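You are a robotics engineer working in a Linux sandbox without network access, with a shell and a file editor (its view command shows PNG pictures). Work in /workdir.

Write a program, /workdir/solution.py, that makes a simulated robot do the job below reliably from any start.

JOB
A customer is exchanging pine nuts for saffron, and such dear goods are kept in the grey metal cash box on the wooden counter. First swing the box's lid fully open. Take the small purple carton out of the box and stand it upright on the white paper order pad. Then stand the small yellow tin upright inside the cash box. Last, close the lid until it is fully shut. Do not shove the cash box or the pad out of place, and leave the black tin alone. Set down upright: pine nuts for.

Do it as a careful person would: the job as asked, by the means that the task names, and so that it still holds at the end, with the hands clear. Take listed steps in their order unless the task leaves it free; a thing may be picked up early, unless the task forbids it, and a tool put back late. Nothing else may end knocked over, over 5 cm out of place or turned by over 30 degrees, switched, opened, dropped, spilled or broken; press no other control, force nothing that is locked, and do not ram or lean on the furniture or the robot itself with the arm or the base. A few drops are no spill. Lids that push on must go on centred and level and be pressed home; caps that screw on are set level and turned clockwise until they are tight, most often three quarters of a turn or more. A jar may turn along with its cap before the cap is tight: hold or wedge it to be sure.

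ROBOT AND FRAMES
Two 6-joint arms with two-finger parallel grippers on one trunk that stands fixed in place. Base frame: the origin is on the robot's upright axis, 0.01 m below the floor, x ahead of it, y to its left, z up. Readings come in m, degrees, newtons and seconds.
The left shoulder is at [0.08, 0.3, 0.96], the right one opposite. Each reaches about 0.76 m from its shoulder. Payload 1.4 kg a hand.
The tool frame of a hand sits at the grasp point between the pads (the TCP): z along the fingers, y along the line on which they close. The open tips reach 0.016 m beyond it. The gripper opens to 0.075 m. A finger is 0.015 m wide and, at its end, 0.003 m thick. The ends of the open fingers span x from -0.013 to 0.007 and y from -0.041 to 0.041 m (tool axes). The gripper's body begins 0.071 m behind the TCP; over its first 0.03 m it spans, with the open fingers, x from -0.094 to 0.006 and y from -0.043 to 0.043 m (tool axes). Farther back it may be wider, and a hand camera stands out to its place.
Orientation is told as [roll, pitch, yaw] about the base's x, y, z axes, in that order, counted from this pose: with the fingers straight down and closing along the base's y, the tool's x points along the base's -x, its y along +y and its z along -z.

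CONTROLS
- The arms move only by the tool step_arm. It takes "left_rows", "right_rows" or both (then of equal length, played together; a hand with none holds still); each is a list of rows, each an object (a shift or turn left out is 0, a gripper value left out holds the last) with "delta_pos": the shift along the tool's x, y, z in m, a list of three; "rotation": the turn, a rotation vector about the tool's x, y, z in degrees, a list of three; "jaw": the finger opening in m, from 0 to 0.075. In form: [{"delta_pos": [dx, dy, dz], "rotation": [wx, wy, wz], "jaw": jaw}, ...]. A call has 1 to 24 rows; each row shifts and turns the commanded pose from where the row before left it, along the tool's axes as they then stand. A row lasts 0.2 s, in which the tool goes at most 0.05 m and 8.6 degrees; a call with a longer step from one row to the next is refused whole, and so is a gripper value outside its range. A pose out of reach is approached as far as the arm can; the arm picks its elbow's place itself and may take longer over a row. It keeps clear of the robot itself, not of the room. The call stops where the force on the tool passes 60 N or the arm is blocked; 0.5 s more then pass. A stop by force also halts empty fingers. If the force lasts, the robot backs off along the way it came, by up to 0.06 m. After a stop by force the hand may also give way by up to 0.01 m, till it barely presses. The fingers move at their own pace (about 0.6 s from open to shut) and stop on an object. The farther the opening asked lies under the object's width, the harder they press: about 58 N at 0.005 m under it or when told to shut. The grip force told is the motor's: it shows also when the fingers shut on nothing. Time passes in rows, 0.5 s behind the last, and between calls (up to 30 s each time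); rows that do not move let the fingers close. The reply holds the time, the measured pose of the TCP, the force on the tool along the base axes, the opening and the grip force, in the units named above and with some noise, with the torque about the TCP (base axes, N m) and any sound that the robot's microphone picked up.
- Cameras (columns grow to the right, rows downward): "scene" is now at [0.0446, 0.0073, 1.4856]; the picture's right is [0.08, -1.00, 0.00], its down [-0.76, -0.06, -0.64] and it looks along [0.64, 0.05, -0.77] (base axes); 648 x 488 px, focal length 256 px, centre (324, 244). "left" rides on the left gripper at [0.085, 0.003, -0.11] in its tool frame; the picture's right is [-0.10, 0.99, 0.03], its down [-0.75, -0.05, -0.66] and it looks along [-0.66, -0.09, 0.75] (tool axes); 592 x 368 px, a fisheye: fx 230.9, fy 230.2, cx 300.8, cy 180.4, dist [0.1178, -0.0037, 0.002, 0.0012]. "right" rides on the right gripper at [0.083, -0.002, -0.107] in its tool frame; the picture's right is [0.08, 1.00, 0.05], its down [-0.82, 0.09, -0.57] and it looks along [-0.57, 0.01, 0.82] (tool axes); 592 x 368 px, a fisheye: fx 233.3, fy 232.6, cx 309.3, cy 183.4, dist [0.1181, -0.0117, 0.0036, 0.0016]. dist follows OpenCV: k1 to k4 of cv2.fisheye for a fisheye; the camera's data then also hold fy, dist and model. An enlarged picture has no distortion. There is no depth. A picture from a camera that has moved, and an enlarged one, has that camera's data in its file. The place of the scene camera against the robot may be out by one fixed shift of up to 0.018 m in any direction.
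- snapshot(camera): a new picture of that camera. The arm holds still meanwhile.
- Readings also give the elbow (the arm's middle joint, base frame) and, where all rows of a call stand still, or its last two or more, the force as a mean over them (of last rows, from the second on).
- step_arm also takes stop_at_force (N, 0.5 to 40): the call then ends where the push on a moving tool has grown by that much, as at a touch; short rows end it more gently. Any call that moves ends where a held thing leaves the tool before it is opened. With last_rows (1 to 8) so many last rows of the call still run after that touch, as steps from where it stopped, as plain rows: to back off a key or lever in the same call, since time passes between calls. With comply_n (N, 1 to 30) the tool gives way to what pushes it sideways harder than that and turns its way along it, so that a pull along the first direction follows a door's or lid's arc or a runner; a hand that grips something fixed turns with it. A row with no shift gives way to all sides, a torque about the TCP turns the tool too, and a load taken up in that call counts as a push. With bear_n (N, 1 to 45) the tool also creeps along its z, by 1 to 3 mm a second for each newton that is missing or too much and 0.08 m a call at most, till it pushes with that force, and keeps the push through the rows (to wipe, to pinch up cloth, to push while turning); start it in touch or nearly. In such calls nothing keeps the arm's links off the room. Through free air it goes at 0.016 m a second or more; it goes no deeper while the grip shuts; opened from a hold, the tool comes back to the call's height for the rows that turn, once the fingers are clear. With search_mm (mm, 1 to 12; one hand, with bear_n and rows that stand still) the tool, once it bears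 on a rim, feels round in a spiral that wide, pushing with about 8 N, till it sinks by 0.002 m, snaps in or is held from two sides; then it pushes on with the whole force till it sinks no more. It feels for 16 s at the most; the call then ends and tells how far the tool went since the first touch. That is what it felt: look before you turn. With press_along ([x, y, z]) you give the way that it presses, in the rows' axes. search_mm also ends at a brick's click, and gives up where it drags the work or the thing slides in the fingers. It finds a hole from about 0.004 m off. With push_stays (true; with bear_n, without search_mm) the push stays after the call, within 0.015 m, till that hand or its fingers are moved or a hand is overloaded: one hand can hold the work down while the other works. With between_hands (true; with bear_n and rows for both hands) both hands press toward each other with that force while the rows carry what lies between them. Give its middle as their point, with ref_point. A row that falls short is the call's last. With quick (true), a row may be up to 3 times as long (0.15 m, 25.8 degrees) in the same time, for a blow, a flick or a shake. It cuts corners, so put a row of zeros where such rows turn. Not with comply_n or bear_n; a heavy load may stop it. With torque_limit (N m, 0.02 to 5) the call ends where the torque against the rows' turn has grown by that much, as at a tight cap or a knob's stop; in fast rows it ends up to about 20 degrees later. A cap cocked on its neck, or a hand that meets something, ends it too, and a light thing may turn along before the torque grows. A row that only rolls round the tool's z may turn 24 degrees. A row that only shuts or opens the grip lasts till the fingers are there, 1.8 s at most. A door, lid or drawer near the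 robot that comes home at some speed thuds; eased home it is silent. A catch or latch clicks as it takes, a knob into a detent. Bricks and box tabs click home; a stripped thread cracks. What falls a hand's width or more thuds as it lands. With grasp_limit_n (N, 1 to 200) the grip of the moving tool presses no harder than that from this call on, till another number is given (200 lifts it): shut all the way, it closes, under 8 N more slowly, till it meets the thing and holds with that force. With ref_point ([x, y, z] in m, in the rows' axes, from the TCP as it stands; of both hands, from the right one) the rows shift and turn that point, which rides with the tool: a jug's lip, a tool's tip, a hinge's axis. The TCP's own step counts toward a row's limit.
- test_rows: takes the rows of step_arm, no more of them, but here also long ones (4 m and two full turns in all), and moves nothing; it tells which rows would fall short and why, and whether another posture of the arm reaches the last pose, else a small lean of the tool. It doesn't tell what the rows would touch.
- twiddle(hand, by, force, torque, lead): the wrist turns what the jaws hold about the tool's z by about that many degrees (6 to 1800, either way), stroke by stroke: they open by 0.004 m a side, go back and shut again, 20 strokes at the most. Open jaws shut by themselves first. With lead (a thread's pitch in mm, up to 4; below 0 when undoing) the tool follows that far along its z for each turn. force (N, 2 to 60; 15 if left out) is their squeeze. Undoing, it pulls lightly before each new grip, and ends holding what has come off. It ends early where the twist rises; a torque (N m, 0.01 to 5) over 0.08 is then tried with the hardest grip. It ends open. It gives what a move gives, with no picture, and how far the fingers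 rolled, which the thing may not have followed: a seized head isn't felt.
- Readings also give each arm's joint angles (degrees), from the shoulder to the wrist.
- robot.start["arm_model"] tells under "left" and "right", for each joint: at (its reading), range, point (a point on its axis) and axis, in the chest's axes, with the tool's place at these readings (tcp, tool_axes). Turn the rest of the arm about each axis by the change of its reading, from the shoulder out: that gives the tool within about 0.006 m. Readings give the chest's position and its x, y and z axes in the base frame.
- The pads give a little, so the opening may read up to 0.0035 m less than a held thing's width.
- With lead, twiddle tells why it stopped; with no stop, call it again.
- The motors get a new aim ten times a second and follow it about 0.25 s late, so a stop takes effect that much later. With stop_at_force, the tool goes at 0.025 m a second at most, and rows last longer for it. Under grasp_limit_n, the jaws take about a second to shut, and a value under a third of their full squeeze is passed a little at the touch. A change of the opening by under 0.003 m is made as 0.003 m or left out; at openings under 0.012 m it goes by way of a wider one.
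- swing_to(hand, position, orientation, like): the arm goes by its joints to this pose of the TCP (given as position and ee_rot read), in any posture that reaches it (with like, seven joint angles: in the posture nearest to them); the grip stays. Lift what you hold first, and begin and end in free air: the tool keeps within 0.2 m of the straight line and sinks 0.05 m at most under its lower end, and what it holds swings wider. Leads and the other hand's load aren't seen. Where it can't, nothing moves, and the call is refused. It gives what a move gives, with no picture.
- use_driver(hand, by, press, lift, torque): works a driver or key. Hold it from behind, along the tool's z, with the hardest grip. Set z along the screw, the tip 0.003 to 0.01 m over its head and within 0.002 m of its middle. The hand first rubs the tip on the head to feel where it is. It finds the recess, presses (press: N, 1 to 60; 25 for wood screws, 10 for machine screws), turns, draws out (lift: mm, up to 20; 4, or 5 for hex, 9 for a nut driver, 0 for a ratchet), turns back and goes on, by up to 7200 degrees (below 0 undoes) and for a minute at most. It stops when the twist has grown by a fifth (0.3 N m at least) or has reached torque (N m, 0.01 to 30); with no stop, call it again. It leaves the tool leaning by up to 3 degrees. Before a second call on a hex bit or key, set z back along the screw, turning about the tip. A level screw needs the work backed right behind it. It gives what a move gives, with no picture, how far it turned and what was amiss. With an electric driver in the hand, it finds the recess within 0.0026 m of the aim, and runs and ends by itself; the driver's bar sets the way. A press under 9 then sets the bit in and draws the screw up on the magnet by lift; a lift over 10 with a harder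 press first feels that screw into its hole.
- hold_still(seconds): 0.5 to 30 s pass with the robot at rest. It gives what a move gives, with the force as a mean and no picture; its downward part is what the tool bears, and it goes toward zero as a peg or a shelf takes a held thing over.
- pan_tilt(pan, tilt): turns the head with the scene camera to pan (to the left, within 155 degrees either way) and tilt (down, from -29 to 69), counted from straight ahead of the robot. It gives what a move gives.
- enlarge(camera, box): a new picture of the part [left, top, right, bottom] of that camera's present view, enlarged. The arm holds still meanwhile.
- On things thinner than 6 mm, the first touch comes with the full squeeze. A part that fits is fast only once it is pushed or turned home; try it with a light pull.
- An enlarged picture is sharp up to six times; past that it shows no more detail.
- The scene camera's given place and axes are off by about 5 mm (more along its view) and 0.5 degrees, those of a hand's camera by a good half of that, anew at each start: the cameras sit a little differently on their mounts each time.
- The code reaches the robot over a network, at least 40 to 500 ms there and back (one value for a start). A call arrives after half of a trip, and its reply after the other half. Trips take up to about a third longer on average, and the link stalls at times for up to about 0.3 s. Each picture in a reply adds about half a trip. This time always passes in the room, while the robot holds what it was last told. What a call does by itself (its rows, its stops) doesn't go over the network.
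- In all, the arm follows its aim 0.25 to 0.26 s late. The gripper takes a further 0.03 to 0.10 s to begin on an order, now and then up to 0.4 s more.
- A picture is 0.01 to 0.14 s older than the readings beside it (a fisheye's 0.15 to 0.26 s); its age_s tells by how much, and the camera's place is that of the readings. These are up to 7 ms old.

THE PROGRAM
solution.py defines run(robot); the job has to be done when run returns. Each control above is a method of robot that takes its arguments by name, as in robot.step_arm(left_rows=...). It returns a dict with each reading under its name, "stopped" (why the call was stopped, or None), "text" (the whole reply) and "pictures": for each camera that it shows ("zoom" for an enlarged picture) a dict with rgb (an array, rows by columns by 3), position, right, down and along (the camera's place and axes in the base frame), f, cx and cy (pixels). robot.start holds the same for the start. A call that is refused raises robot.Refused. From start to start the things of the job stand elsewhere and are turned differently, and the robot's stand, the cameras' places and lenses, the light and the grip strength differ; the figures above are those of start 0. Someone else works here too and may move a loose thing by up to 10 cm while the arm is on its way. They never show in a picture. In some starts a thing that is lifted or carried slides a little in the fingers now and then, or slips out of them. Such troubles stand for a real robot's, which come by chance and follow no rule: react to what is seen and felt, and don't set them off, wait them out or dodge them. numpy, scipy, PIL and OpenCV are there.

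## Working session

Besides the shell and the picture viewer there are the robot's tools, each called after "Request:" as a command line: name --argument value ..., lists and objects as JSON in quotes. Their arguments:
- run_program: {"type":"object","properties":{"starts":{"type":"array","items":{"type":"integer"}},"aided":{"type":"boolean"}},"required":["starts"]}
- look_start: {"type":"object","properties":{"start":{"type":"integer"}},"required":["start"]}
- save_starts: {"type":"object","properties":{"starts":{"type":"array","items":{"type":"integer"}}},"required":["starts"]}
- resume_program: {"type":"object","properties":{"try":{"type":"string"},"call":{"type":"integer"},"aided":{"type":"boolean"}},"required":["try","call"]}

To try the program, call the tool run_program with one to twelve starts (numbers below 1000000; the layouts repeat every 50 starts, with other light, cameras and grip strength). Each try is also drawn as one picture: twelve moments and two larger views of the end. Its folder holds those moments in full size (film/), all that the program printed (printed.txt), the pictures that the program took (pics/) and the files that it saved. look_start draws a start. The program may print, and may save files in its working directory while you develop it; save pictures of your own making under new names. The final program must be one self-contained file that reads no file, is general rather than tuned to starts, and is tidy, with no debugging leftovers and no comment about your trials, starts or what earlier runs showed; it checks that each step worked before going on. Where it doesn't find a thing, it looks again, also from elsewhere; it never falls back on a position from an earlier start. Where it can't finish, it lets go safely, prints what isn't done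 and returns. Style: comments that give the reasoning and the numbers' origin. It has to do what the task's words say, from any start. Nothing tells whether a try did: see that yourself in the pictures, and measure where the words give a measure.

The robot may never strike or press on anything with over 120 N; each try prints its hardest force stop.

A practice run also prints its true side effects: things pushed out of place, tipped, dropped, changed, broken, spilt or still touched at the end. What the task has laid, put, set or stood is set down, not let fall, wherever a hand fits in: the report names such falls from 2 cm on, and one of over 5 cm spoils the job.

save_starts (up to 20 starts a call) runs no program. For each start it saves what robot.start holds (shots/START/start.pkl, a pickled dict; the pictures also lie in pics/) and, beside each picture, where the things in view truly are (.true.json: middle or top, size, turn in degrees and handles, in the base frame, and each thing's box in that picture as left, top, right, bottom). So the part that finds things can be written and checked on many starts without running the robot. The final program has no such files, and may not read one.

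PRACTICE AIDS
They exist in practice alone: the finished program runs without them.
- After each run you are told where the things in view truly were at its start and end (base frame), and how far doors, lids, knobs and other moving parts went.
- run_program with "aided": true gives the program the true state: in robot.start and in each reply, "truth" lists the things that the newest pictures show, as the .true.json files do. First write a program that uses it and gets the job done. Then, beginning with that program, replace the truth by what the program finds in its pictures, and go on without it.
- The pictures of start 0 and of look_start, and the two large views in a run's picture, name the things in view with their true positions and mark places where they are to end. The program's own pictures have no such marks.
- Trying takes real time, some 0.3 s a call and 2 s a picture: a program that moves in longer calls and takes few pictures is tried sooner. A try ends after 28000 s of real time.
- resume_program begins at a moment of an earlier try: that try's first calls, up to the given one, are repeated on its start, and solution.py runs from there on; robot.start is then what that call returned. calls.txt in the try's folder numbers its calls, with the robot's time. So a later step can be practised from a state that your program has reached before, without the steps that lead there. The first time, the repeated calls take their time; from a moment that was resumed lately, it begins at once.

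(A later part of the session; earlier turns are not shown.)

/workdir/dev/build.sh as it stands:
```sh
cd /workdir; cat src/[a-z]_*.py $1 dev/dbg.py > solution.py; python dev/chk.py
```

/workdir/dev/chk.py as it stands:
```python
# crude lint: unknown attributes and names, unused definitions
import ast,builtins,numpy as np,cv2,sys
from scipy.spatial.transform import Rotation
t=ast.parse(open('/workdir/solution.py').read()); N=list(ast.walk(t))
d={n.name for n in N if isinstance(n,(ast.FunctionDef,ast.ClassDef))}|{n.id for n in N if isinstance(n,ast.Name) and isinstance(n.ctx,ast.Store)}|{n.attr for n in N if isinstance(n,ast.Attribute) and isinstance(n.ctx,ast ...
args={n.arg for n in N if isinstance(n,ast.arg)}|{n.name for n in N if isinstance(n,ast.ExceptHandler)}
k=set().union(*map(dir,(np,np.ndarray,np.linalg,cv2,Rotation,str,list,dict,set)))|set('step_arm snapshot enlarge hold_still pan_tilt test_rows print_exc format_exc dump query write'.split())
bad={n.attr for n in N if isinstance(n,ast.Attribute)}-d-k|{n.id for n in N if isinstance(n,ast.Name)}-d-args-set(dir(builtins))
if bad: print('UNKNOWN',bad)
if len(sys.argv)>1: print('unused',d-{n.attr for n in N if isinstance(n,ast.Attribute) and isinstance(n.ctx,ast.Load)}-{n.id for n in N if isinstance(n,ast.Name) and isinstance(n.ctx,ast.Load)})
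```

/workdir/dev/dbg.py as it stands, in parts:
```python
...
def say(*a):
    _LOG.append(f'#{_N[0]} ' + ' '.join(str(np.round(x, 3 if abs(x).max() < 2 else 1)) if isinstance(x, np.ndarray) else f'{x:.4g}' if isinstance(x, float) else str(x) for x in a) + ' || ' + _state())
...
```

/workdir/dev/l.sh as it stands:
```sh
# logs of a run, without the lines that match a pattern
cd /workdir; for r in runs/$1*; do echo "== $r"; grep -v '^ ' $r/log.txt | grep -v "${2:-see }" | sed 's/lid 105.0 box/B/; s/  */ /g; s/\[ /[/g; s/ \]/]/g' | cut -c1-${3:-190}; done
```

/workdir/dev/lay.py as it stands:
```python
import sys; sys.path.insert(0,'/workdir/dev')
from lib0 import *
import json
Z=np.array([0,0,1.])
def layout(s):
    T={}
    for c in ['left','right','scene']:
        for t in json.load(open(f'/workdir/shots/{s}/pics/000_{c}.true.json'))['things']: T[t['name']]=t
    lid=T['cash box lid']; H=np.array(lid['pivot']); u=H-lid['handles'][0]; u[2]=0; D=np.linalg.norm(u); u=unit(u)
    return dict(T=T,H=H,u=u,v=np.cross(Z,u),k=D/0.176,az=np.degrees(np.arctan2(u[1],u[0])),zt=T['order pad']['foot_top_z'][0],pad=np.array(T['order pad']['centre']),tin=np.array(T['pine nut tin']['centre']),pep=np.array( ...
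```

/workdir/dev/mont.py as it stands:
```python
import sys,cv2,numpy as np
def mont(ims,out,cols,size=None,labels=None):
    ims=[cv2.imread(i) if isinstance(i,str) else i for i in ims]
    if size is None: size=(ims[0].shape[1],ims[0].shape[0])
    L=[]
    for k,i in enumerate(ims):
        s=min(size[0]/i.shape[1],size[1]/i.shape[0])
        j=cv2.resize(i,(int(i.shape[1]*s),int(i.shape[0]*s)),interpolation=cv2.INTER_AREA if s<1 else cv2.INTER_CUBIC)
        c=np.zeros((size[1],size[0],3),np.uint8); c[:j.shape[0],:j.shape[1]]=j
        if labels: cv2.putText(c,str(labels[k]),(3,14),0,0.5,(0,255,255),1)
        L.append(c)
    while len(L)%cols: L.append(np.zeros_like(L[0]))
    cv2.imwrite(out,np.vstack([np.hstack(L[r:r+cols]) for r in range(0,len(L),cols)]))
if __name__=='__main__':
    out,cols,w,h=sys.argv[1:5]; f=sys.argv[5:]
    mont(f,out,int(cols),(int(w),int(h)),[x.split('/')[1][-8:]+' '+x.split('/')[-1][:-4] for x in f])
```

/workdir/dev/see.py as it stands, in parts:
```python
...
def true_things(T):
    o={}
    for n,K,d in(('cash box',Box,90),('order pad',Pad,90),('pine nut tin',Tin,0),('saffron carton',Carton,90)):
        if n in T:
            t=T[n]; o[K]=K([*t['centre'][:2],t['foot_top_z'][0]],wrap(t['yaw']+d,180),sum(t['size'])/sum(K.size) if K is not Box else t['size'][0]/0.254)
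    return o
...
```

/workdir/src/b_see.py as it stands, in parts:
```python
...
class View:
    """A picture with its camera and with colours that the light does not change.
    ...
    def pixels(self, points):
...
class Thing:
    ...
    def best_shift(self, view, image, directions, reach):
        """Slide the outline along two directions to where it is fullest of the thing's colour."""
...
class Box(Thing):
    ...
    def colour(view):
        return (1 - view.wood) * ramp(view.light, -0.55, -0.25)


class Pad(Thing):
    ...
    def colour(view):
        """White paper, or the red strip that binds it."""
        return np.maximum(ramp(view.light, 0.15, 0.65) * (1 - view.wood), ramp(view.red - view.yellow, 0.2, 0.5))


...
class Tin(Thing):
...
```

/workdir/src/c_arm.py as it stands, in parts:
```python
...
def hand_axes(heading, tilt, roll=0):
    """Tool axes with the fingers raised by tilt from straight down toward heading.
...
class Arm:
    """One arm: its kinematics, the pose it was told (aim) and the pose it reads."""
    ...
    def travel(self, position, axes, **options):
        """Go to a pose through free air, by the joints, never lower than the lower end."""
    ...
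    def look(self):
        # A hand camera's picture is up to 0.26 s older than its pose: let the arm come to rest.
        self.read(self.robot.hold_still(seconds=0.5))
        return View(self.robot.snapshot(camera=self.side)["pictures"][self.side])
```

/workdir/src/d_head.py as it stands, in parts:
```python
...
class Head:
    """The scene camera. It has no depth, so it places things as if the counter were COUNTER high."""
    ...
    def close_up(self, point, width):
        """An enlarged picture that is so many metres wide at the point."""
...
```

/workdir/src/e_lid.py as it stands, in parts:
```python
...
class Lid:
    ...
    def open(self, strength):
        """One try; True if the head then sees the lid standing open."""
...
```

Request:
run_program --starts '[6,26,29,5,13]' --aided true

```text
start 6: the program ran to its end; ended at 247 s after 197 calls; force stops 0; side effects: none; picture: runs/040_start6/film.png
truly, at the start (base frame, m): cash box lid middle [0.505, 0.047, 0.983], turned to -0.0 degrees (shut 0.0, open 105.0); saffron carton middle [0.489, 0.04, 0.942], turned 111.0 degrees; order pad middle [0.561, -0.221, 0.912], turned 72.0 degrees; pine nut tin middle [0.398, -0.216, 0.937], turned 122.0 degrees; pepper tin middle [0.39, -0.327, 0.937], turned 130.0 degrees; cash box middle [0.507, 0.047, 0.934], turned -69.0 degrees; cash register drawer release key middle [0.611, -0.417, 1.077], slid to -0.0 (shut 0.0, open 0.004); cash register void key middle [0.608, -0.365, 1.077], slid to -0.0 (shut 0.0, open 0.004); cash register total key middle [0.617, -0.521, 1.077], slid to -0.0 (shut 0.0, open 0.004); cash register drawer middle [0.625, -0.515, 0.943], slid to 0.0 (shut 0.0, open 0.24); cash register juice key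 middle [0.661, -0.414, 1.077], slid to -0.0 (shut 0.0, open 0.004); cash register chestnuts key middle [0.664, -0.466, 1.077], slid to -0.0 (shut 0.0, open 0.004); cash register bag key middle [0.658, -0.362, 1.077], slid to -0.0 (shut 0.0, open 0.004); cash register parsley key middle [0.667, -0.518, 1.077], slid to -0.0 (shut 0.0, open 0.004)
truly, at the end (base frame, m): cash box lid middle [0.507, 0.048, 0.983], turned to -0.0 degrees (shut 0.0, open 105.0); saffron carton middle [0.569, -0.233, 0.946], turned 59.0 degrees; order pad middle [0.562, -0.222, 0.912], turned 72.0 degrees; pine nut tin middle [0.488, 0.052, 0.941], turned 122.0 degrees; pepper tin middle [0.39, -0.327, 0.937], turned 130.0 degrees; cash register drawer release key middle [0.611, -0.417, 1.077], slid to -0.0 (shut 0.0, open 0.004); cash register void key middle [0.608, -0.365, 1.077], slid to -0.0 (shut 0.0, open 0.004); cash register total key middle [0.617, -0.521, 1.077], slid to -0.0 (shut 0.0, open 0.004); cash register juice key middle [0.661, -0.414, 1.077], slid to -0.0 (shut 0.0, open 0.004); cash register bag key middle [0.658, -0.362, 1.077], slid to -0.0 (shut 0.0, open 0.004); cash register chestnuts key middle [0.664, -0.466, 1.077], slid to -0.0 (shut 0.0, open 0.004); cash register drawer middle [0.625, -0.515, 0.943], slid to 0.0 (shut 0.0, open 0.24); cash register parsley key middle [0.667, -0.518, 1.077], slid to -0.0 (shut 0.0, open 0.004); cash register wine key middle [0.711, -0.412, 1.077], slid to -0.0 (shut 0.0, open 0.004); cash register granita key middle [0.708, -0.36, 1.077], slid to -0.0 (shut 0.0, open 0.004); cash register oil key middle [0.714, -0.463, 1.077], slid to -0.0 (shut 0.0, open 0.004)
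truly, parts that move: cash box lid turns from 0 (shut) to 105 (open) degrees: -0 at the start, -0 to 105 on the way, -0 at the end; cash register drawer release key slides from 0 (shut) to 4 (open) mm: -0 at the start, -0 to -0 on the way, -0 at the end; cash register void key slides from 0 (shut) to 4 (open) mm: -0 at the start, -0 to -0 on the way, -0 at the end; cash register total key slides from 0 (shut) to 4 (open) mm: -0 at the start, -0 to -0 on the way, -0 at the end; cash register drawer slides from 0 (shut) to 240 (open) mm: 0 at the start, 0 to 0 on the way, 0 at the end; cash register juice key slides from 0 (shut) to 4 (open) mm: -0 at the start, -0 to -0 on the way, -0 at the end; cash register chestnuts key slides from 0 (shut) to 4 (open) mm: -0 at the start, -0 to -0 on the way, -0 at the end; cash register bag key slides from 0 (shut) to 4 (open) mm: -0 at the start, -0 to -0 on the way, -0 at the end

start 26: the program ran to its end; ended at 135 s after 99 calls; force stops 0; side effects: cash box tipped; zafferano tipped; cash box was pushed out of place; picture: runs/040_start26/film.png
truly, at the start (base frame, m): cash box lid middle [0.58, 0.147, 0.963], turned to -0.0 degrees (shut 0.0, open 105.0); saffron carton middle [0.563, 0.147, 0.924], turned 88.0 degrees; order pad middle [0.715, -0.14, 0.894], turned -93.0 degrees; pine nut tin middle [0.464, -0.125, 0.921], turned -171.0 degrees; pepper tin middle [0.484, -0.253, 0.921], turned 128.0 degrees; cash box middle [0.582, 0.146, 0.915], turned -92.0 degrees
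truly, at the end (base frame, m): cash box lid middle [0.791, 0.146, 0.904], turned to 105.0 degrees (shut 0.0, open 105.0); saffron carton middle [0.768, 0.071, 0.916], turned 97.0 degrees; order pad middle [0.715, -0.14, 0.894], turned -93.0 degrees; pine nut tin middle [0.464, -0.125, 0.921], turned -171.0 degrees; cash box top [0.631, 0.14, 0.975], turned -88.0 degrees; pepper tin middle [0.484, -0.253, 0.921], turned 128.0 degrees
truly, parts that move: cash box lid turns from 0 (shut) to 105 (open) degrees: -0 at the start, -0 to 105 on the way, 105 at the end; cash register void key slides from 0 (shut) to 4 (open) mm: -0 at the start, -0 to -0 on the way, -0 at the end; cash register drawer release key slides from 0 (shut) to 4 (open) mm: -0 at the start, -0 to -0 on the way, -0 at the end; cash register bag key slides from 0 (shut) to 4 (open) mm: -0 at the start, -0 to -0 on the way, -0 at the end; cash register juice key slides from 0 (shut) to 4 (open) mm: -0 at the start, -0 to -0 on the way, -0 at the end
Failure('no hand can bring the purple carton to its place')

start 29: the program ran to its end; ended at 33 s after 24 calls; force stops 0; side effects: none; picture: runs/040_start29/film.png
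truly, at the start (base frame, m): cash box lid middle [0.661, 0.1, 0.983], turned to -0.0 degrees (shut 0.0, open 105.0); saffron carton middle [0.642, 0.097, 0.934], turned 98.0 degrees; order pad middle [0.701, -0.21, 0.905], turned 107.0 degrees; pine nut tin middle [0.512, 0.019, 0.932], turned 47.0 degrees; pepper tin middle [0.493, -0.274, 0.932], turned 136.0 degrees; cash box middle [0.664, 0.101, 0.929], turned -82.0 degrees; cash register void key middle [0.703, -0.373, 1.07], slid to -0.0 (shut 0.0, open 0.004); cash register drawer middle [0.694, -0.523, 0.935], slid to 0.0 (shut 0.0, open 0.24); cash register drawer release key middle [0.697, -0.425, 1.07], slid to -0.0 (shut 0.0, open 0.004)
truly, at the end (base frame, m): cash box lid middle [0.661, 0.1, 0.983], turned to -0.0 degrees (shut 0.0, open 105.0); saffron carton middle [0.642, 0.097, 0.934], turned 98.0 degrees; order pad middle [0.701, -0.21, 0.905], turned 107.0 degrees; pine nut tin middle [0.512, 0.019, 0.932], turned 47.0 degrees; pepper tin middle [0.493, -0.274, 0.932], turned 136.0 degrees; cash register total key middle [0.685, -0.528, 1.07], slid to -0.0 (shut 0.0, open 0.004); cash register drawer release key middle [0.697, -0.425, 1.07], slid to -0.0 (shut 0.0, open 0.004); cash register void key middle [0.703, -0.373, 1.07], slid to -0.0 (shut 0.0, open 0.004)
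truly, parts that move: cash box lid turns from 0 (shut) to 105 (open) degrees: -0 at the start, -0 to -0 on the way, -0 at the end; cash register void key slides from 0 (shut) to 4 (open) mm: -0 at the start, -0 to -0 on the way, -0 at the end; cash register drawer slides from 0 (shut) to 240 (open) mm: 0 at the start, 0 to 0 on the way, 0 at the end; cash register drawer release key slides from 0 (shut) to 4 (open) mm: -0 at the start, -0 to -0 on the way, -0 at the end; cash register total key slides from 0 (shut) to 4 (open) mm: -0 at the start, -0 to -0 on the way, -0 at the end; cash register bag key slides from 0 (shut) to 4 (open) mm: -0 at the start, -0 to -0 on the way, -0 at the end; cash register juice key slides from 0 (shut) to 4 (open) mm: -0 at the start, -0 to -0 on the way, -0 at the end
Failure('the yellow tin is nowhere to be seen')

start 5: the program ran to its end; ended at 311 s after 219 calls; force stops 0; side effects: none; picture: runs/040_start5/film.png
truly, at the start (base frame, m): cash box lid middle [0.453, 0.084, 0.968], turned to -0.0 degrees (shut 0.0, open 105.0); saffron carton middle [0.435, 0.08, 0.926], turned 104.0 degrees; order pad middle [0.583, -0.133, 0.895], turned 142.0 degrees; pine nut tin middle [0.368, -0.167, 0.922], turned 52.0 degrees; pepper tin middle [0.363, -0.312, 0.922], turned 44.0 degrees; cash box middle [0.455, 0.085, 0.918], turned -76.0 degrees; cash register total key middle [0.644, -0.451, 1.06], slid to -0.0 (shut 0.0, open 0.004); cash register drawer release key middle [0.632, -0.348, 1.06], slid to -0.0 (shut 0.0, open 0.004); cash register void key middle [0.626, -0.296, 1.06], slid to -0.0 (shut 0.0, open 0.004); cash register drawer middle [0.652, -0.444, 0.926], slid to 0.0 (shut 0.0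, open 0.24)
truly, at the end (base frame, m): cash box lid middle [0.457, 0.087, 0.968], turned to -0.0 degrees (shut 0.0, open 105.0); saffron carton middle [0.59, -0.14, 0.93], turned 104.0 degrees; order pad middle [0.584, -0.133, 0.895], turned 142.0 degrees; pine nut tin middle [0.447, 0.054, 0.926], turned 58.0 degrees; cash box top [0.459, 0.087, 0.896], turned -77.0 degrees; pepper tin middle [0.363, -0.312, 0.922], turned 44.0 degrees; cash register drawer release key middle [0.632, -0.348, 1.06], slid to -0.0 (shut 0.0, open 0.004); cash register total key middle [0.644, -0.451, 1.06], slid to -0.0 (shut 0.0, open 0.004); cash register void key middle [0.626, -0.296, 1.06], slid to -0.0 (shut 0.0, open 0.004); cash register chestnuts key middle [0.688, -0.394, 1.06], slid to -0.0 (shut 0.0, open 0.004); cash register juice key middle [0.682, -0.342, 1.06], slid to -0.0 (shut 0.0, open 0.004); cash register parsley key middle [0.694, -0.446, 1.06], slid to -0.0 (shut 0.0, open 0.004); cash register drawer middle [0.652, -0.444, 0.926], slid to 0.0 (shut 0.0, open 0.24); cash register bag key middle [0.676, -0.291, 1.06], slid to -0.0 (shut 0.0, open 0.004); cash box middle [0.459, 0.087, 0.918], turned -77.0 degrees
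truly, parts that move: cash box lid turns from 0 (shut) to 105 (open) degrees: -0 at the start, -0 to 105 on the way, -0 at the end; cash register total key slides from 0 (shut) to 4 (open) mm: -0 at the start, -0 to -0 on the way, -0 at the end; cash register drawer release key slides from 0 (shut) to 4 (open) mm: -0 at the start, -0 to -0 on the way, -0 at the end; cash register void key slides from 0 (shut) to 4 (open) mm: -0 at the start, -0 to -0 on the way, -0 at the end; cash register drawer slides from 0 (shut) to 240 (open) mm: 0 at the start, 0 to 0 on the way, 0 at the end; cash register chestnuts key slides from 0 (shut) to 4 (open) mm: -0 at the start, -0 to -0 on the way, -0 at the end; cash register juice key slides from 0 (shut) to 4 (open) mm: -0 at the start, -0 to -0 on the way, -0 at the end; cash register parsley key slides from 0 (shut) to 4 (open) mm: -0 at the start, -0 to -0 on the way, -0 at the end

start 13: the program ran to its end; ended at 580 s after 441 calls; force stops 0; side effects: none; picture: runs/040_start13/film.png
truly, at the start (base frame, m): cash box lid middle [0.548, 0.096, 0.979], turned to -0.0 degrees (shut 0.0, open 105.0); saffron carton middle [0.531, 0.091, 0.939], turned 107.0 degrees; order pad middle [0.582, -0.228, 0.908], turned 36.0 degrees; pine nut tin middle [0.425, -0.197, 0.934], turned -165.0 degrees; cash box top [0.55, 0.097, 0.908], turned -73.0 degrees; pepper tin middle [0.444, -0.285, 0.934], turned 131.0 degrees; cash box middle [0.55, 0.097, 0.93], turned -73.0 degrees; cash register void key middle [0.666, -0.359, 1.072], slid to -0.0 (shut 0.0, open 0.004); cash register drawer release key middle [0.67, -0.411, 1.072], slid to -0.0 (shut 0.0, open 0.004); cash register drawer middle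 [0.686, -0.508, 0.938], slid to 0.0 (shut 0.0, open 0.24)
truly, at the end (base frame, m): cash box lid middle [0.689, 0.138, 1.036], turned to 105.0 degrees (shut 0.0, open 105.0); saffron carton middle [0.555, -0.228, 0.943], turned 2.0 degrees; order pad middle [0.582, -0.228, 0.908], turned 36.0 degrees; pine nut tin middle [0.553, 0.09, 0.938], turned -74.0 degrees; pepper tin middle [0.444, -0.285, 0.934], turned 131.0 degrees; cash register drawer release key middle [0.67, -0.411, 1.072], slid to -0.0 (shut 0.0, open 0.004); cash register void key middle [0.666, -0.359, 1.072], slid to -0.0 (shut 0.0, open 0.004); cash register total key middle [0.679, -0.515, 1.072], slid to -0.0 (shut 0.0, open 0.004); cash register juice key middle [0.72, -0.407, 1.072], slid to -0.0 (shut 0.0, open 0.004); cash register bag key middle [0.715, -0.355, 1.072], slid to -0.0 (shut 0.0, open 0.004); cash register chestnuts key middle [0.724, -0.459, 1.072], slid to -0.0 (shut 0.0, open 0.004)
truly, parts that move: cash box lid turns from 0 (shut) to 105 (open) degrees: -0 at the start, -0 to 105 on the way, 105 at the end; cash register void key slides from 0 (shut) to 4 (open) mm: -0 at the start, -0 to -0 on the way, -0 at the end; cash register drawer release key slides from 0 (shut) to 4 (open) mm: -0 at the start, -0 to -0 on the way, -0 at the end; cash register drawer slides from 0 (shut) to 240 (open) mm: 0 at the start, 0 to 0 on the way, 0 at the end; cash register bag key slides from 0 (shut) to 4 (open) mm: -0 at the start, -0 to -0 on the way, -0 at the end; cash register juice key slides from 0 (shut) to 4 (open) mm: -0 at the start, -0 to -0 on the way, -0 at the end; cash register total key slides from 0 (shut) to 4 (open) mm: -0 at the start, -0 to -0 on the way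, -0 at the end; cash register chestnuts key slides from 0 (shut) to 4 (open) mm: -0 at the start, -0 to -0 on the way, -0 at the end
Failure('the lid does not come down')
```

```bash
cd /workdir && sh dev/l.sh 040 'see \|lock\| go \|lowered\|risen\|sight\|offset\|holding\|plan \|down \|touch\|released\|standing\|gripped\|wood' 110 | sed 's/ carton.*//; s/ tin .*//'
```

```text
== runs/040_start13
#62 FLICK 0.125 10 [-2.3 1.4 -8.3] || lid -0.0 box 9,3 y0 t0
#66 under [-3.3 0.5 6.6] || lid -0.0 box 9,3 y0 t0
#67 inside [-1.3 -3.3 12.2] || lid -0.0 box 9,3 y0 t0
#71 lid pinched 0 [-3.9 -0.3 3.1] || lid -0.0 box 9,3 y0 t0
#72 arc 74 0 [-5.3 -0.6 6.2] || lid -0.0 box 9,3 y0 t0
#73 arc 82 0 [-5.1 -1.1 7.5] || lid -0.0 box 9,3 y0 t0
#74 arc 89 0 [-5. -0.7 7.7] || lid -0.0 box 9,3 y0 t0
#75 arc 95 0 [-4.9 0.6 8.3] || lid -0.0 box 9,3 y0 t0
#76 arc 101 0 [-4.6 -0.1 6.5] || lid -0.0 box 9,3 y0 t0
#77 arc 104 0 [-3.5 -0.1 8.2] || lid -0.0 box 9,3 y0 t0
#81 pushed [10. 3.3 0.] || lid -0.0 box 9,3 y0 t0
#138 !! None ['heard: click'] || lid -0.0 box 11,6 y-2 t0
#138 FLICK 0.149 12 [-3.9 -0.8 18.] || lid -0.0 box 11,6 y-2 t0
#144 pushed [0. 5. 0.] || lid -0.0 box 11,6 y-2 t0
#201 FLICK 0.125 10 [-5.7 1.3 -7.7] || lid 34.6 box 14,8 y-2 t0
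#205 under [-7.5 0.5 2.3] || lid 54.1 box 14,8 y-2 t0
#206 inside [2.4 -2.3 -15.3] || lid 56.0 box 14,8 y-2 t0
#210 lid pinched 0.0127 [-3.2 -0.7 -3.4] || lid 67.9 box 14,8 y-2 t0
#211 arc 74 0.0127 [-5.5 -1.6 1.6] || lid 73.2 box 14,8 y-2 t0
#212 arc 82 0.0139 [-4.6 -1.4 1.8] || lid 81.2 box 14,8 y-2 t0
#213 arc 89 0.0137 [-4.8 -0.7 3.2] || lid 87.6 box 14,8 y-2 t0
#214 arc 95 0.0142 [-4.8 -0.5 3.8] || lid 93.3 box 14,8 y-2 t0
#215 arc 101 0.0197 [-3.8 -0.7 -1.1] || lid 100.9 box 14,8 y-2 t0
#216 arc 104 0.0211 [-3. 0.8 -3.] || lid 103.0 box 14,8 y-2 t0
#220 pushed [1.667 1.667 0.] || B 14,8 y-2 t0
#264 held up [-11.8 -13.3 -12.9 -9.5 -5.9 -2.2 1.3] || B 14,8 y-2 t0
#313 held up [-9.6 -9.8 -10.4 -9. -5.5 -2. 1.6] || B 14,8 y-2 t0
#366 held up [4.4 4.4 4.3 4.9 5.8 10.1 13.9 18.1] || B 14,8 y-2 t0
#377 pinched 0.0185 [-3.1 1. 1.] || B 14,8 y-2 t0
#378 !! stopped in row 3 (right hand): the held thing left the tool; the commanded pose is now the measured on
#378 pull 101 0.0146 [0. 0. 0.] || lid 104.7 box 14,8 y-2 t0
#379 !! stopped in row 4 (right hand): the held thing left the tool; the commanded pose is now the measured on
#379 pull 95 0 [0. 0. 0.] || B 15,8 y-2 t0
#380 pull 87 0 [3.8 0.4 -8.8] || B 15,8 y-2 t0
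#381 pull 62 0 [3.9 0.8 -7.5] || B 15,8 y-2 t0
#385 low || B 15,8 y-2 t0
#386 out || B 15,8 y-2 t0
#394 pinched 0.0187 [-1. 2.9 1.2] || B 15,8 y-2 t0
#395 pull 101 0.0149 [1. 1.7 3.2] || lid 103.6 box 15,8 y-2 t0
#396 !! stopped in row 4 (right hand): the held thing left the tool; the commanded pose is now the measured on
#396 pull 95 0 [0. 0. 0.] || B 15,8 y-2 t0
#397 pull 87 0 [5.2 0.6 -11.5] || B 15,8 y-2 t0
#398 pull 62 0 [4.6 2.1 -11.6] || B 15,8 y-2 t0
#402 low || B 15,8 y-2 t0
#403 out || B 15,8 y-2 t0
#411 pinched 0.018 [-0.4 2.6 1.7] || B 16,8 y-2 t0
#412 !! stopped in row 3 (right hand): the held thing left the tool; the commanded pose is now the measured on
#412 pull 101 0.0144 [0. 0. 0.] || lid 104.1 box 16,8 y-2 t0
#413 !! stopped in row 4 (right hand): the held thing left the tool; the commanded pose is now the measured on
#413 pull 95 0 [0. 0. 0.] || B 16,8 y-2 t0
#414 pull 87 0 [3. 1.1 -11.5] || B 16,8 y-2 t0
#415 pull 62 0 [3. 1.2 -9.7] || B 16,8 y-2 t0
#419 low || B 16,8 y-2 t0
#420 out || B 16,8 y-2 t0
#428 pinched 0.018 [-1.9 2.2 1.1] || B 16,8 y-2 t0
#429 !! stopped in row 3 (right hand): the held thing left the tool; the commanded pose is now the measured on
#429 pull 101 0.0142 [0. 0. 0.] || lid 104.0 box 16,8 y-2 t0
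#430 !! stopped in row 5 (right hand): the held thing left the tool; the commanded pose is now the measured on
#430 pull 95 0.0002 [0. 0. 0.] || B 16,8 y-2 t0
#431 pull 87 0.0002 [3.6 0.8 -9.9] || B 16,8 y-2 t0
#432 pull 62 0.0002 [2.9 1.3 -8.4] || B 16,8 y-2 t0
#436 low || B 16,8 y-2 t0
#437 out || B 16,8 y-2 t0
Traceback (most recent call last):
<run_path>.Failure: the lid does not come down

#441 end || B 16,8 y-2 t0
== runs/040_start26
#63 FLICK 0.125 10 [-3.6 -1.3 2.9] || lid 38.4 box 1,0 y0 t0
#67 under [-5.7 -2. -2.8] || lid 51.5 box 1,0 y0 t0
#68 inside [1. 2.2 -9.9] || lid 55.9 box 1,0 y0 t0
#72 lid pinched 0.0223 [-3.1 1. -4.5] || lid 66.4 box 2,0 y0 t0
#73 arc 74 0.0242 [-5. 1.2 0.5] || lid 71.1 box 2,0 y0 t1
#74 arc 82 0.0242 [-2.6 0.5 -2.6] || lid 63.6 box 9,-1 y0 t13
#75 arc 89 0.0242 [-3.7 0.6 -0.3] || lid 72.4 box 8,-1 y0 t11
#76 arc 95 0.0058 [-3.3 -1.3 8.1] || B 60,-6 y4 t62
#77 arc 101 0 [-4.1 -1.2 5.5] || B 69,-5 y4 t69
#78 arc 104 0 [-3.3 -1.4 4.6] || B 69,-5 y4 t69
#82 pushed [-41.7 -36.7 0.] || B 69,-5 y4 t69
Traceback (most recent call last):
<run_path>.Failure: no hand can bring the purple

#99 end || B 69,-5 y4 t69
== runs/040_start29
Traceback (most recent call last):
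<run_path>.Failure: the yellow

#24 end || lid -0.0 box 0,0 y0 t0
== runs/040_start5
#67 FLICK 0.125 10 [-12.4 4. -13.2] || lid 30.2 box 4,3 y-1 t0
#71 under [-7.5 1. -9.] || lid 49.4 box 4,3 y-1 t0
#72 inside [2.2 -0.3 -11.] || lid 52.7 box 4,3 y-1 t0
#76 lid pinched 0.0142 [-3.2 0.8 -2.3] || lid 62.3 box 4,3 y-1 t0
#77 arc 74 0.0156 [-4.8 -0. 4.2] || lid 68.1 box 4,3 y-1 t0
#78 arc 82 0.0161 [-3. -0.3 6.4] || lid 77.2 box 4,3 y-1 t0
#79 arc 89 0.0156 [-2.1 -0.8 8.3] || lid 84.9 box 4,3 y-1 t0
#80 arc 95 0.0149 [-2.3 -1. 9.8] || lid 91.3 box 4,3 y-1 t0
#81 arc 101 0.0149 [-1. -1.7 11.] || lid 98.0 box 4,3 y-1 t0
#82 arc 104 0.0149 [-0.3 -1.6 11.5] || lid 101.3 box 4,3 y-1 t0
#86 pushed [3.3 5. 0.] || B 4,3 y-1 t0
#144 held up [-9.7 -9.5 -8. -6.6 -3.8 -0.3 2.4 6.] || B 4,3 y-1 t0
#195 held up [-6. -7.3 -3.8 -0.3 3.5 7.1] || B 4,3 y-1 t0
#206 pinched 0.0115 [-1.578 -0.214 1.963] || B 4,3 y-1 t0
#207 pull 101 0.0115 [2.5 2.3 -0.4] || lid 103.0 box 4,3 y-1 t0
#208 pull 95 0.0113 [1.3 2.3 -1.] || lid 96.3 box 4,3 y-1 t0
#209 pull 87 0.0113 [1.8 2.2 -2.7] || lid 87.9 box 4,3 y-1 t0
#210 pull 62 0.0118 [-0.5 4.3 -3.9] || lid 63.3 box 4,3 y-1 t0
#214 low || lid 6.2 box 4,2 y-1 t0
#215 !! None ['heard: click'] || lid -0.0 box 4,2 y-1 t0
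#215 out heard: click || lid -0.0 box 4,2 y-1 t0
#219 end || lid -0.0 box 4,2 y-1 t0
== runs/040_start6
#57 FLICK 0.125 10 [-5.7 1. -4.3] || lid 37.7 box 2,2 y0 t0
#61 under [-7.1 0.3 -2.9] || lid 55.4 box 3,2 y0 t0
#62 inside [1. 1.2 -15.5] || lid 57.6 box 3,2 y0 t0
#66 lid pinched 0.0127 [-2.2 2.2 -9.] || lid 67.9 box 3,2 y0 t0
#67 arc 74 0.0146 [-4.6 0.9 -4.8] || lid 73.4 box 3,2 y0 t0
#68 arc 82 0.0153 [-4.3 0.6 -4.7] || lid 82.1 box 3,2 y0 t0
#69 arc 89 0.0153 [-4.6 0.4 -4.1] || lid 89.6 box 3,2 y0 t0
#70 arc 95 0.0159 [-4.1 -0.5 -3.5] || lid 96.2 box 3,2 y0 t0
#71 arc 101 0.0159 [-4.2 -0.5 -3.8] || lid 102.8 box 3,2 y0 t0
#72 arc 104 0.0159 [-4.4 -0.5 -3.3] || B 3,2 y0 t1
#76 pushed [1.7 3.3 0.] || B 3,2 y0 t0
#121 held up [-9.8 -10.7 -11. -9.3 -5.7 -2. 2.] || B 3,2 y0 t0
#173 held up [-9.1 -7.8 -7.7 -4.1 -0.7 3.3] || B 3,2 y0 t0
#184 pinched 0.0161 [-5.7 2.3 0.8] || B 3,2 y-1 t0
#185 pull 101 0.0166 [-1.3 4.6 -0.4] || lid 102.6 box 3,2 y-1 t0
#186 pull 95 0.0164 [-1.6 4.8 0.] || lid 96.1 box 3,2 y-1 t0
#187 pull 87 0.0161 [-1.5 4.6 -0.] || lid 87.4 box 3,2 y-1 t0
#188 pull 62 0.0127 [-2.8 5.5 2.2] || lid 62.1 box 3,2 y-1 t0
#192 low || lid 5.3 box 2,2 y0 t0
#193 !! None ['heard: click'] || lid -0.0 box 2,2 y0 t0
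#193 out heard: click || lid -0.0 box 2,2 y0 t0
#197 end || lid -0.0 box 2,2 y0 t0
```

```bash
cd /workdir && sed -n 60,80p runs/040_start26/calls.txt | cut -c1-150; grep 'see cash\|touched\|lock shift' runs/040_start26/log.txt | cut -c1-120; cat > dev/x_look.py <<'E'
def run(robot):
    say("start")
    for side in ("left",):
        robot.snapshot(camera=side)
    v = View(robot.snapshot(camera="scene")["pictures"]["scene"])
    h = Head(robot); h.view = v
    h.close_up(np.array(robot.start["left_position"]), 0.2)
    r = Arm(robot, "right")
    tip = np.array(robot.start["left_position"])
    r.travel(np.array([0.50, -0.13, 1.10]), hand_axes(60, 55))
    r.look()
    v = r.look()
    c = np.array(v.pixels(tip)); print(c)
    robot.enlarge(camera="right", box=[int(c[0] - 60), int(c[1] - 40), int(c[0] + 60), int(c[1] + 40)])
E
sh dev/build.sh dev/x_look.py
```

```text
60 46.2 s step_arm
61 47.0 s step_arm
62 48.9 s step_arm
63 49.9 s step_arm
64 50.8 s step_arm
65 52.0 s hold_still
66 52.1 s snapshot
67 55.4 s step_arm
68 57.4 s step_arm
69 58.4 s step_arm
70 59.5 s step_arm
71 61.0 s step_arm
72 66.6 s step_arm
73 68.1 s step_arm
74 69.9 s step_arm
75 71.6 s step_arm
76 73.7 s step_arm
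77 75.3 s step_arm
78 76.3 s step_arm
79 78.4 s step_arm
80 80.6 s step_arm
#10 see cash box [0.554 0.142 0.9  ] -1.93 0.903 score 0.6917 || lid -0.0 box 0,0 y0 t0
#18 lock shift [-0.2 -6.7 11.7] 0.863 || lid -0.0 box 0,0 y0 t0
#56 touched 4.4 [24.6 -2.   2.6] || lid -0.0 box 4,-1 y0 t0 carton [0.548, 0.079, 0.924] t0 y88
#59 lock shift [  0.3  10.  -10. ] 0.7934 || lid -0.0 box 4,-1 y0 t0
#66 lock shift [0.1 1.7 6.7] 0.6432 || lid 37.3 box 1,0 y0 t0
```

Request:
resume_program --try "040_start26" --call 72 --aided true

```text
start 26: the program ran to its end; ended at 74 s after 9 calls; force stops 0; side effects: cash box lid is still touched; picture: runs/041_start26/film.png
truly, at the start (base frame, m): cash box lid middle [0.58, 0.147, 0.963], turned to -0.0 degrees (shut 0.0, open 105.0); saffron carton middle [0.563, 0.147, 0.924], turned 88.0 degrees; order pad middle [0.715, -0.14, 0.894], turned -93.0 degrees; pine nut tin middle [0.464, -0.125, 0.921], turned -171.0 degrees; pepper tin middle [0.484, -0.253, 0.921], turned 128.0 degrees; cash box middle [0.582, 0.146, 0.915], turned -92.0 degrees
truly, at the end (base frame, m): cash box lid middle [0.651, 0.143, 1.027], turned to 66.4 degrees (shut 0.0, open 105.0); saffron carton middle [0.545, 0.079, 0.924], turned 88.0 degrees; order pad middle [0.715, -0.14, 0.894], turned -93.0 degrees; pine nut tin middle [0.464, -0.125, 0.921], turned -171.0 degrees; cash box top [0.584, 0.146, 0.894], turned -92.0 degrees; cash box middle [0.584, 0.146, 0.915], turned -92.0 degrees; pepper tin middle [0.484, -0.253, 0.921], turned 128.0 degrees; cash register bag key middle [0.772, -0.311, 1.059], slid to -0.0 (shut 0.0, open 0.004); cash register juice key middle [0.778, -0.363, 1.059], slid to -0.0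 (shut 0.0, open 0.004); cash register granita key middle [0.822, -0.305, 1.059], slid to -0.0 (shut 0.0, open 0.004); cash register wine key middle [0.828, -0.357, 1.059], slid to -0.0 (shut 0.0, open 0.004)
truly, parts that move: cash box lid turns from 0 (shut) to 105 (open) degrees: -0 at the start, -0 to 66.4 on the way, 66.4 at the end; cash register void key slides from 0 (shut) to 4 (open) mm: -0 at the start, -0 to -0 on the way, -0 at the end; cash register bag key slides from 0 (shut) to 4 (open) mm: -0 at the start, -0 to -0 on the way, -0 at the end; cash register drawer release key slides from 0 (shut) to 4 (open) mm: -0 at the start, -0 to -0 on the way, -0 at the end; cash register juice key slides from 0 (shut) to 4 (open) mm: -0 at the start, -0 to -0 on the way, -0 at the end; cash register granita key slides from 0 (shut) to 4 (open) mm: -0 at the start, -0 to -0 on the way, -0 at the end; cash register wine key slides from 0 (shut) to 4 (open) mm: -0 at the start, -0 to -0 on the way, -0 at the end; cash register chestnuts key slides from 0 (shut) to 4 (open) mm: -0 at the start, -0 to -0 on the way, -0 at the end
[299.556 154.72 ]
```

```bash
cd /workdir && ls runs/041_start26/pics/*.png | tail -7; python - <<'E'
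import cv2,glob,numpy as np
f=sorted(glob.glob('runs/041_start26/pics/*.png'))[-6:]
f=[f[0],f[2],f[4],f[5]]
ims=[cv2.resize(cv2.imread(x),(700,470)) for x in f]
cv2.imwrite('pics/m.png',np.vstack([np.hstack(ims[:2]),np.hstack(ims[2:])]))
import pickle
o=pickle.load(open('runs/040_start26/out.pkl','rb'))
print(o[0]['truth']['cash box'],o[0]['truth']['cash box lid'])
E
```

```text
runs/041_start26/pics/085_left.png
runs/041_start26/pics/086_scene.png
runs/041_start26/pics/087_zoom.png
runs/041_start26/pics/091_right.png
runs/041_start26/pics/093_right.png
runs/041_start26/pics/094_zoom.png
{'name': 'cash box', 'centre': [0.582, 0.146, 0.915], 'size': [0.238, 0.16, 0.05], 'yaw': -92.0, 'tilt': 0, 'foot_top_z': [0.89, 0.94]} {'name': 'cash box lid', 'centre': [0.58, 0.147, 0.963], 'handles': [[0.5, 0.15, 0.948]], 'moves': 'turns', 'axis': [0.04, 1.0, 0.0], 'pivot': [0.664, 0.143, 0.942], 'now': -0.0, 'shut_open': [0.0, 105.0]}
```

View /workdir/pics/m.png

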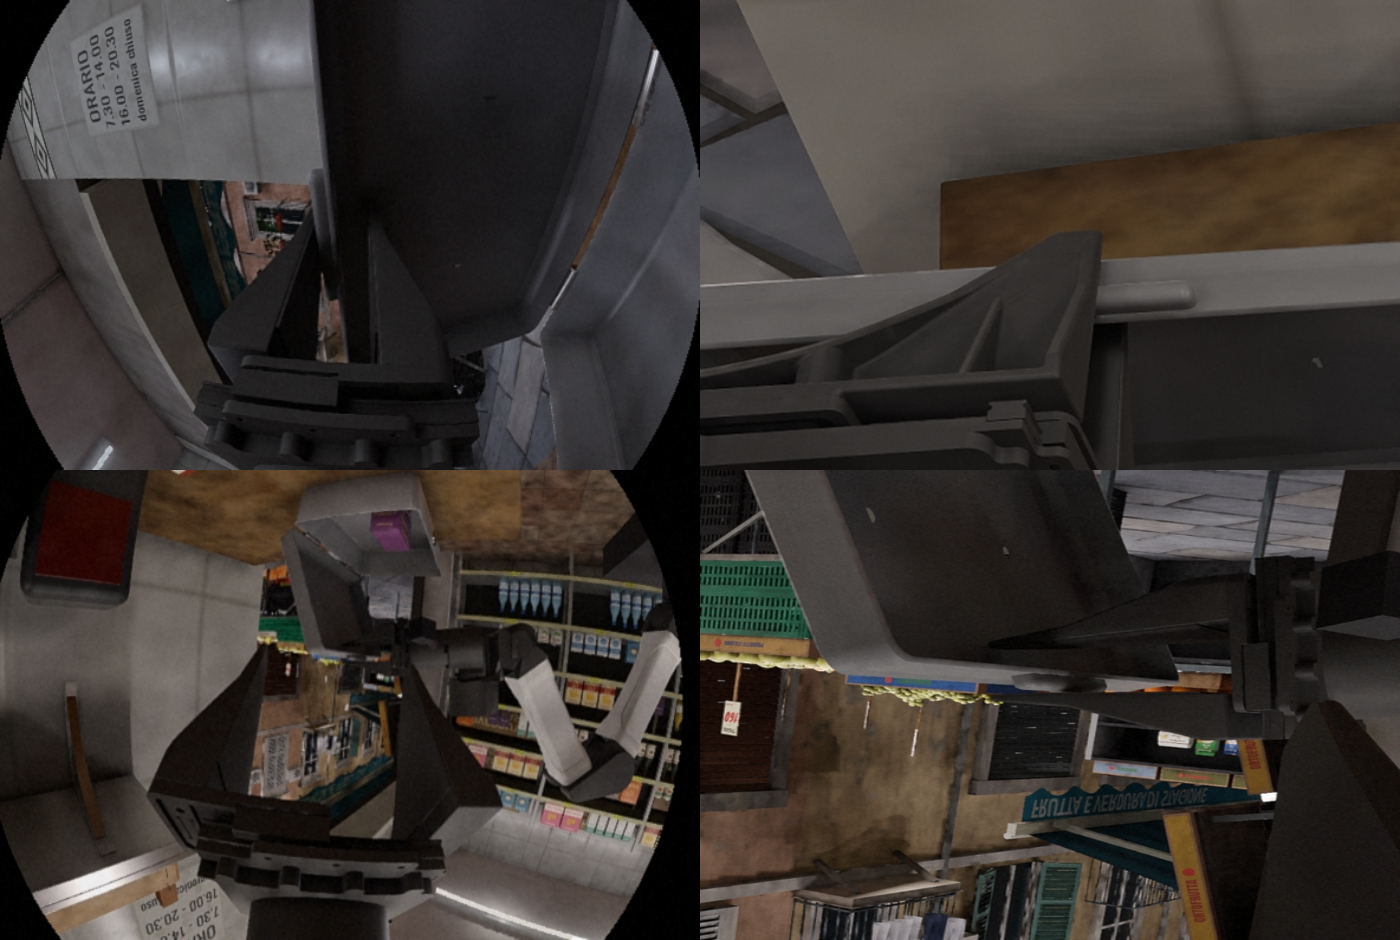

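```bash
cd /workdir && cat dev/see.py | head -60; ls runs/040_start29/pics/*.png runs/036_start76/pics/*.png | tr '\n' ' '; cat runs/040_start29/log.txt | head -8 | cut -c1-120
```

```text
import sys,pickle,json; sys.path.insert(0,'/workdir/dev')
from lay import layout
from mont import mont
exec(open('/workdir/src/a_base.py').read()+open('/workdir/src/b_see.py').read())
np.set_printoptions(precision=2,suppress=True,linewidth=220)
def true_things(T):
    o={}
    for n,K,d in(('cash box',Box,90),('order pad',Pad,90),('pine nut tin',Tin,0),('saffron carton',Carton,90)):
        if n in T:
            t=T[n]; o[K]=K([*t['centre'][:2],t['foot_top_z'][0]],wrap(t['yaw']+d,180),sum(t['size'])/sum(K.size) if K is not Box else t['size'][0]/0.254)
    return o
def draw(view,things,im=None,col=(0,255,0),k=1,pts=None):
    if im is None: im=cv2.resize((255*(view.picture['rgb'][:,:,::-1]/255.)**0.75).astype(np.uint8),None,fx=k,fy=k,interpolation=cv2.INTER_CUBIC)
    for t in things:
        if t is None: continue
        s=Screen(view.eye,t.middle); P=s.solid(along_outline(t.outline(s),200)[0]); uv=(np.array(view.pixels(P)).T+0.5)*k-0.5
        cv2.polylines(im,[np.int32(np.clip(uv,-9999,9999)*16)],True,col,1,cv2.LINE_AA,4)
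    if pts is not None:
        for p in (np.array(view.pixels(pts)).T+0.5)*k-0.5: cv2.circle(im,tuple(np.int32(p*16)),16,(0,0,255),-1,cv2.LINE_AA,4)
    return im
def true_box(L): return Box([*(L['H']-0.0855*L['k']*L['u'])[:2],L['zt']],L['az'],L['k'])
runs/036_start76/pics/000_left.png runs/036_start76/pics/000_right.png runs/036_start76/pics/000_scene.png runs/036_start76/pics/007_scene.png runs/036_start76/pics/008_zoom.png runs/040_start29/pics/000_left.png runs/040_start29/pics/000_right.png runs/040_start29/pics/000_scene.png runs/040_start29/pics/007_scene.png runs/040_start29/pics/008_zoom.png runs/040_start29/pics/010_scene.png runs/040_start29/pics/011_zoom.png runs/040_start29/pics/013_scene.png runs/040_start29/pics/015_scene.png runs/040_start29/pics/017_scene.png runs/040_start29/pics/020_left.png runs/040_start29/pics/025_right.png #7 see order pad [ 0.7   -0.219  0.9  ] 17.59 0.9793 score 0.9583 || lid -0.0 box 0,0 y0 t0 carton [0.642, 0.097, 0.934]
#10 see cash box [0.658 0.092 0.9  ] 8.575 1.046 score 0.675 || lid -0.0 box 0,0 y0 t0
Traceback (most recent call last):
  File "solution.py", line 1195, in run
    try: _run(_Wrap(robot))
         ~~~~^^^^^^^^^^^^^^
  File "solution.py", line 1159, in run
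    step()
```

```bash
cd /workdir && cat > dev/ld.py <<'E'
from see import *
def load(f):
    j=json.load(open(f.replace('.png','.json'))); j['rgb']=cv2.imread(f)[:,:,::-1]; return j
E
cat runs/040_start29/pics/013_scene.json; cat > dev/t24.py <<'E'
from ld import *
ims=[]
for f,s in (('040_start29/pics/013_scene.png',29),('036_start76/pics/007_scene.png',26)):
    v=View(load('/workdir/runs/'+f)); T=true_things(layout(s)['T']); t=T[Tin]; c=np.int32(v.pixels(t.middle))
    im=Tin.colour(v); print(v.grey, t.best_shift(v,im,np.eye(3)[:2],0.04)[0])
    cr=lambda a:cv2.resize(np.ascontiguousarray(a[c[1]-25:c[1]+25,c[0]-35:c[0]+35]),None,fx=6,fy=6,interpolation=cv2.INTER_NEAREST)
    g=lambda a:cv2.cvtColor(np.uint8(np.clip(a,0,1)*255),cv2.COLOR_GRAY2BGR)
    ims+=[cr(v.picture['rgb'][:,:,::-1]),cr(g(im)),cr(g(v.red)),cr(g(v.yellow))]
    print(np.round(v.red[c[1]-6:c[1]+12,c[0]],2)); print(np.round(v.yellow[c[1]-6:c[1]+12,c[0]],2))
mont(ims,'/workdir/pics/m.png',4,(420,300),['']*8)
E
cd dev; python t24.py
```

```text
{"position": [0.0441, -0.0128, 1.4858], "right": [-0.1401, -0.9901, 0.0], "down": [-0.7578, 0.1073, -0.6436], "along": [0.6373, -0.0902, -0.7653], "f": 257.8, "cx": 324.0, "cy": 244.0, "age_s": 0.029}[0.06 0.05] 0.25913118145429437
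[-0.01 -0.02 -0.02 -0.01 -0.01  0.02  0.11  0.17  0.21  0.17  0.14  0.12  0.11  0.12  0.12  0.14  0.16  0.17]
[0.02 0.02 0.02 0.03 0.02 0.04 0.17 0.32 0.47 0.43 0.39 0.38 0.35 0.34 0.36 0.39 0.41 0.4 ]
[0.02 0.  ] 0.22305993542640512
[0.02 0.02 0.03 0.02 0.02 0.02 0.02 0.02 0.06 0.16 0.17 0.17 0.17 0.18 0.18 0.18 0.18 0.19]
[0.01 0.02 0.02 0.02 0.02 0.02 0.01 0.03 0.09 0.28 0.38 0.42 0.47 0.49 0.49 0.48 0.47 0.47]
```

View /workdir/pics/m.png

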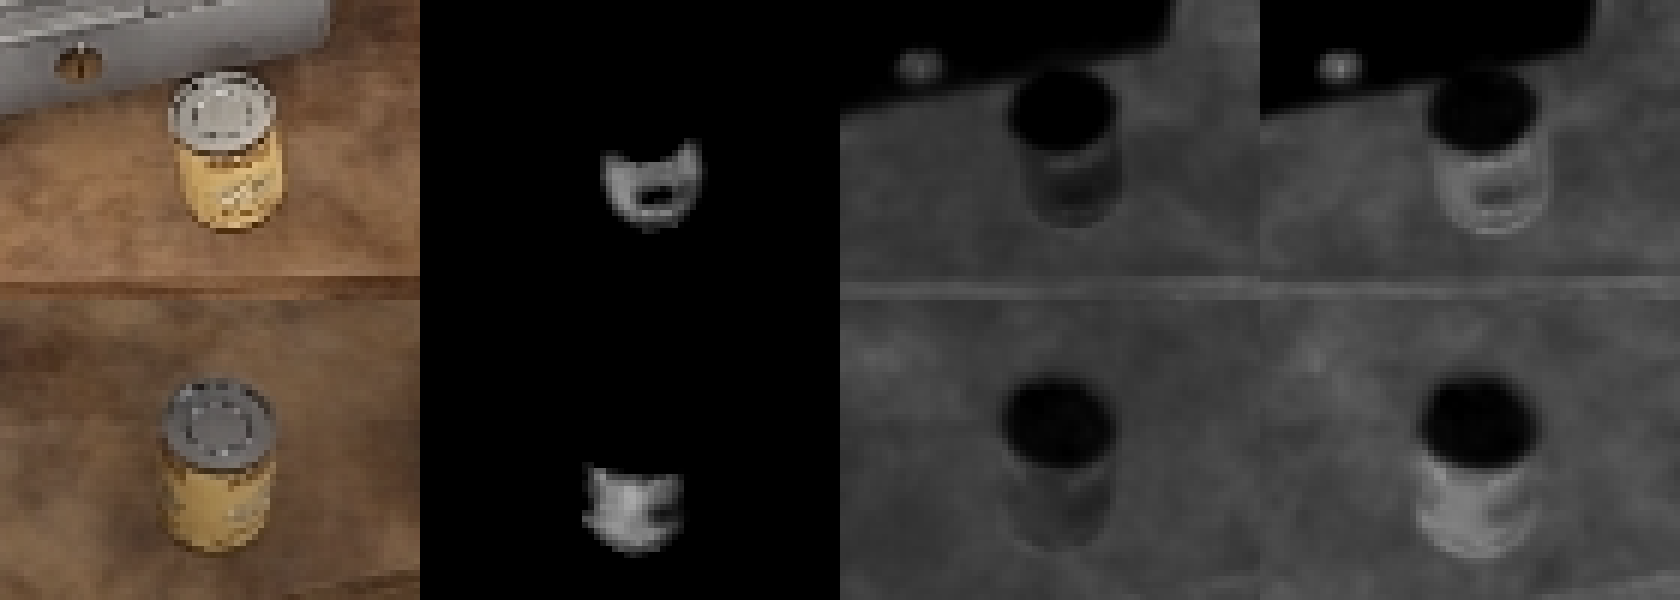

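Request:
save_starts --starts '[900,901,902,903,904,905,906,907,908,909,910,911,912,913,914,915,916,917,918,919]'

```text
shots/900: start.pkl, pics/000_scene.true.json, pics/000_right.true.json, pics/000_left.true.json
shots/901: start.pkl, pics/000_scene.true.json, pics/000_right.true.json, pics/000_left.true.json
shots/902: start.pkl, pics/000_scene.true.json, pics/000_right.true.json, pics/000_left.true.json
shots/903: start.pkl, pics/000_scene.true.json, pics/000_right.true.json, pics/000_left.true.json
shots/904: start.pkl, pics/000_scene.true.json, pics/000_right.true.json, pics/000_left.true.json
shots/905: start.pkl, pics/000_scene.true.json, pics/000_right.true.json, pics/000_left.true.json
shots/906: start.pkl, pics/000_scene.true.json, pics/000_right.true.json, pics/000_left.true.json
shots/907: start.pkl, pics/000_scene.true.json, pics/000_right.true.json, pics/000_left.true.json
shots/908: start.pkl, pics/000_scene.true.json, pics/000_right.true.json, pics/000_left.true.json
shots/909: start.pkl, pics/000_scene.true.json, pics/000_right.true.json, pics/000_left.true.json
shots/910: start.pkl, pics/000_scene.true.json, pics/000_right.true.json, pics/000_left.true.json
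shots/911: start.pkl, pics/000_scene.true.json, pics/000_right.true.json, pics/000_left.true.json
shots/912: start.pkl, pics/000_scene.true.json, pics/000_right.true.json, pics/000_left.true.json
shots/913: start.pkl, pics/000_scene.true.json, pics/000_right.true.json, pics/000_left.true.json
shots/914: start.pkl, pics/000_scene.true.json, pics/000_right.true.json, pics/000_left.true.json
shots/915: start.pkl, pics/000_scene.true.json, pics/000_right.true.json, pics/000_left.true.json
shots/916: start.pkl, pics/000_scene.true.json, pics/000_right.true.json, pics/000_left.true.json
shots/917: start.pkl, pics/000_scene.true.json, pics/000_right.true.json, pics/000_left.true.json
shots/918: start.pkl, pics/000_scene.true.json, pics/000_right.true.json, pics/000_left.true.json
shots/919: start.pkl, pics/000_scene.true.json, pics/000_right.true.json, pics/000_left.true.json
```

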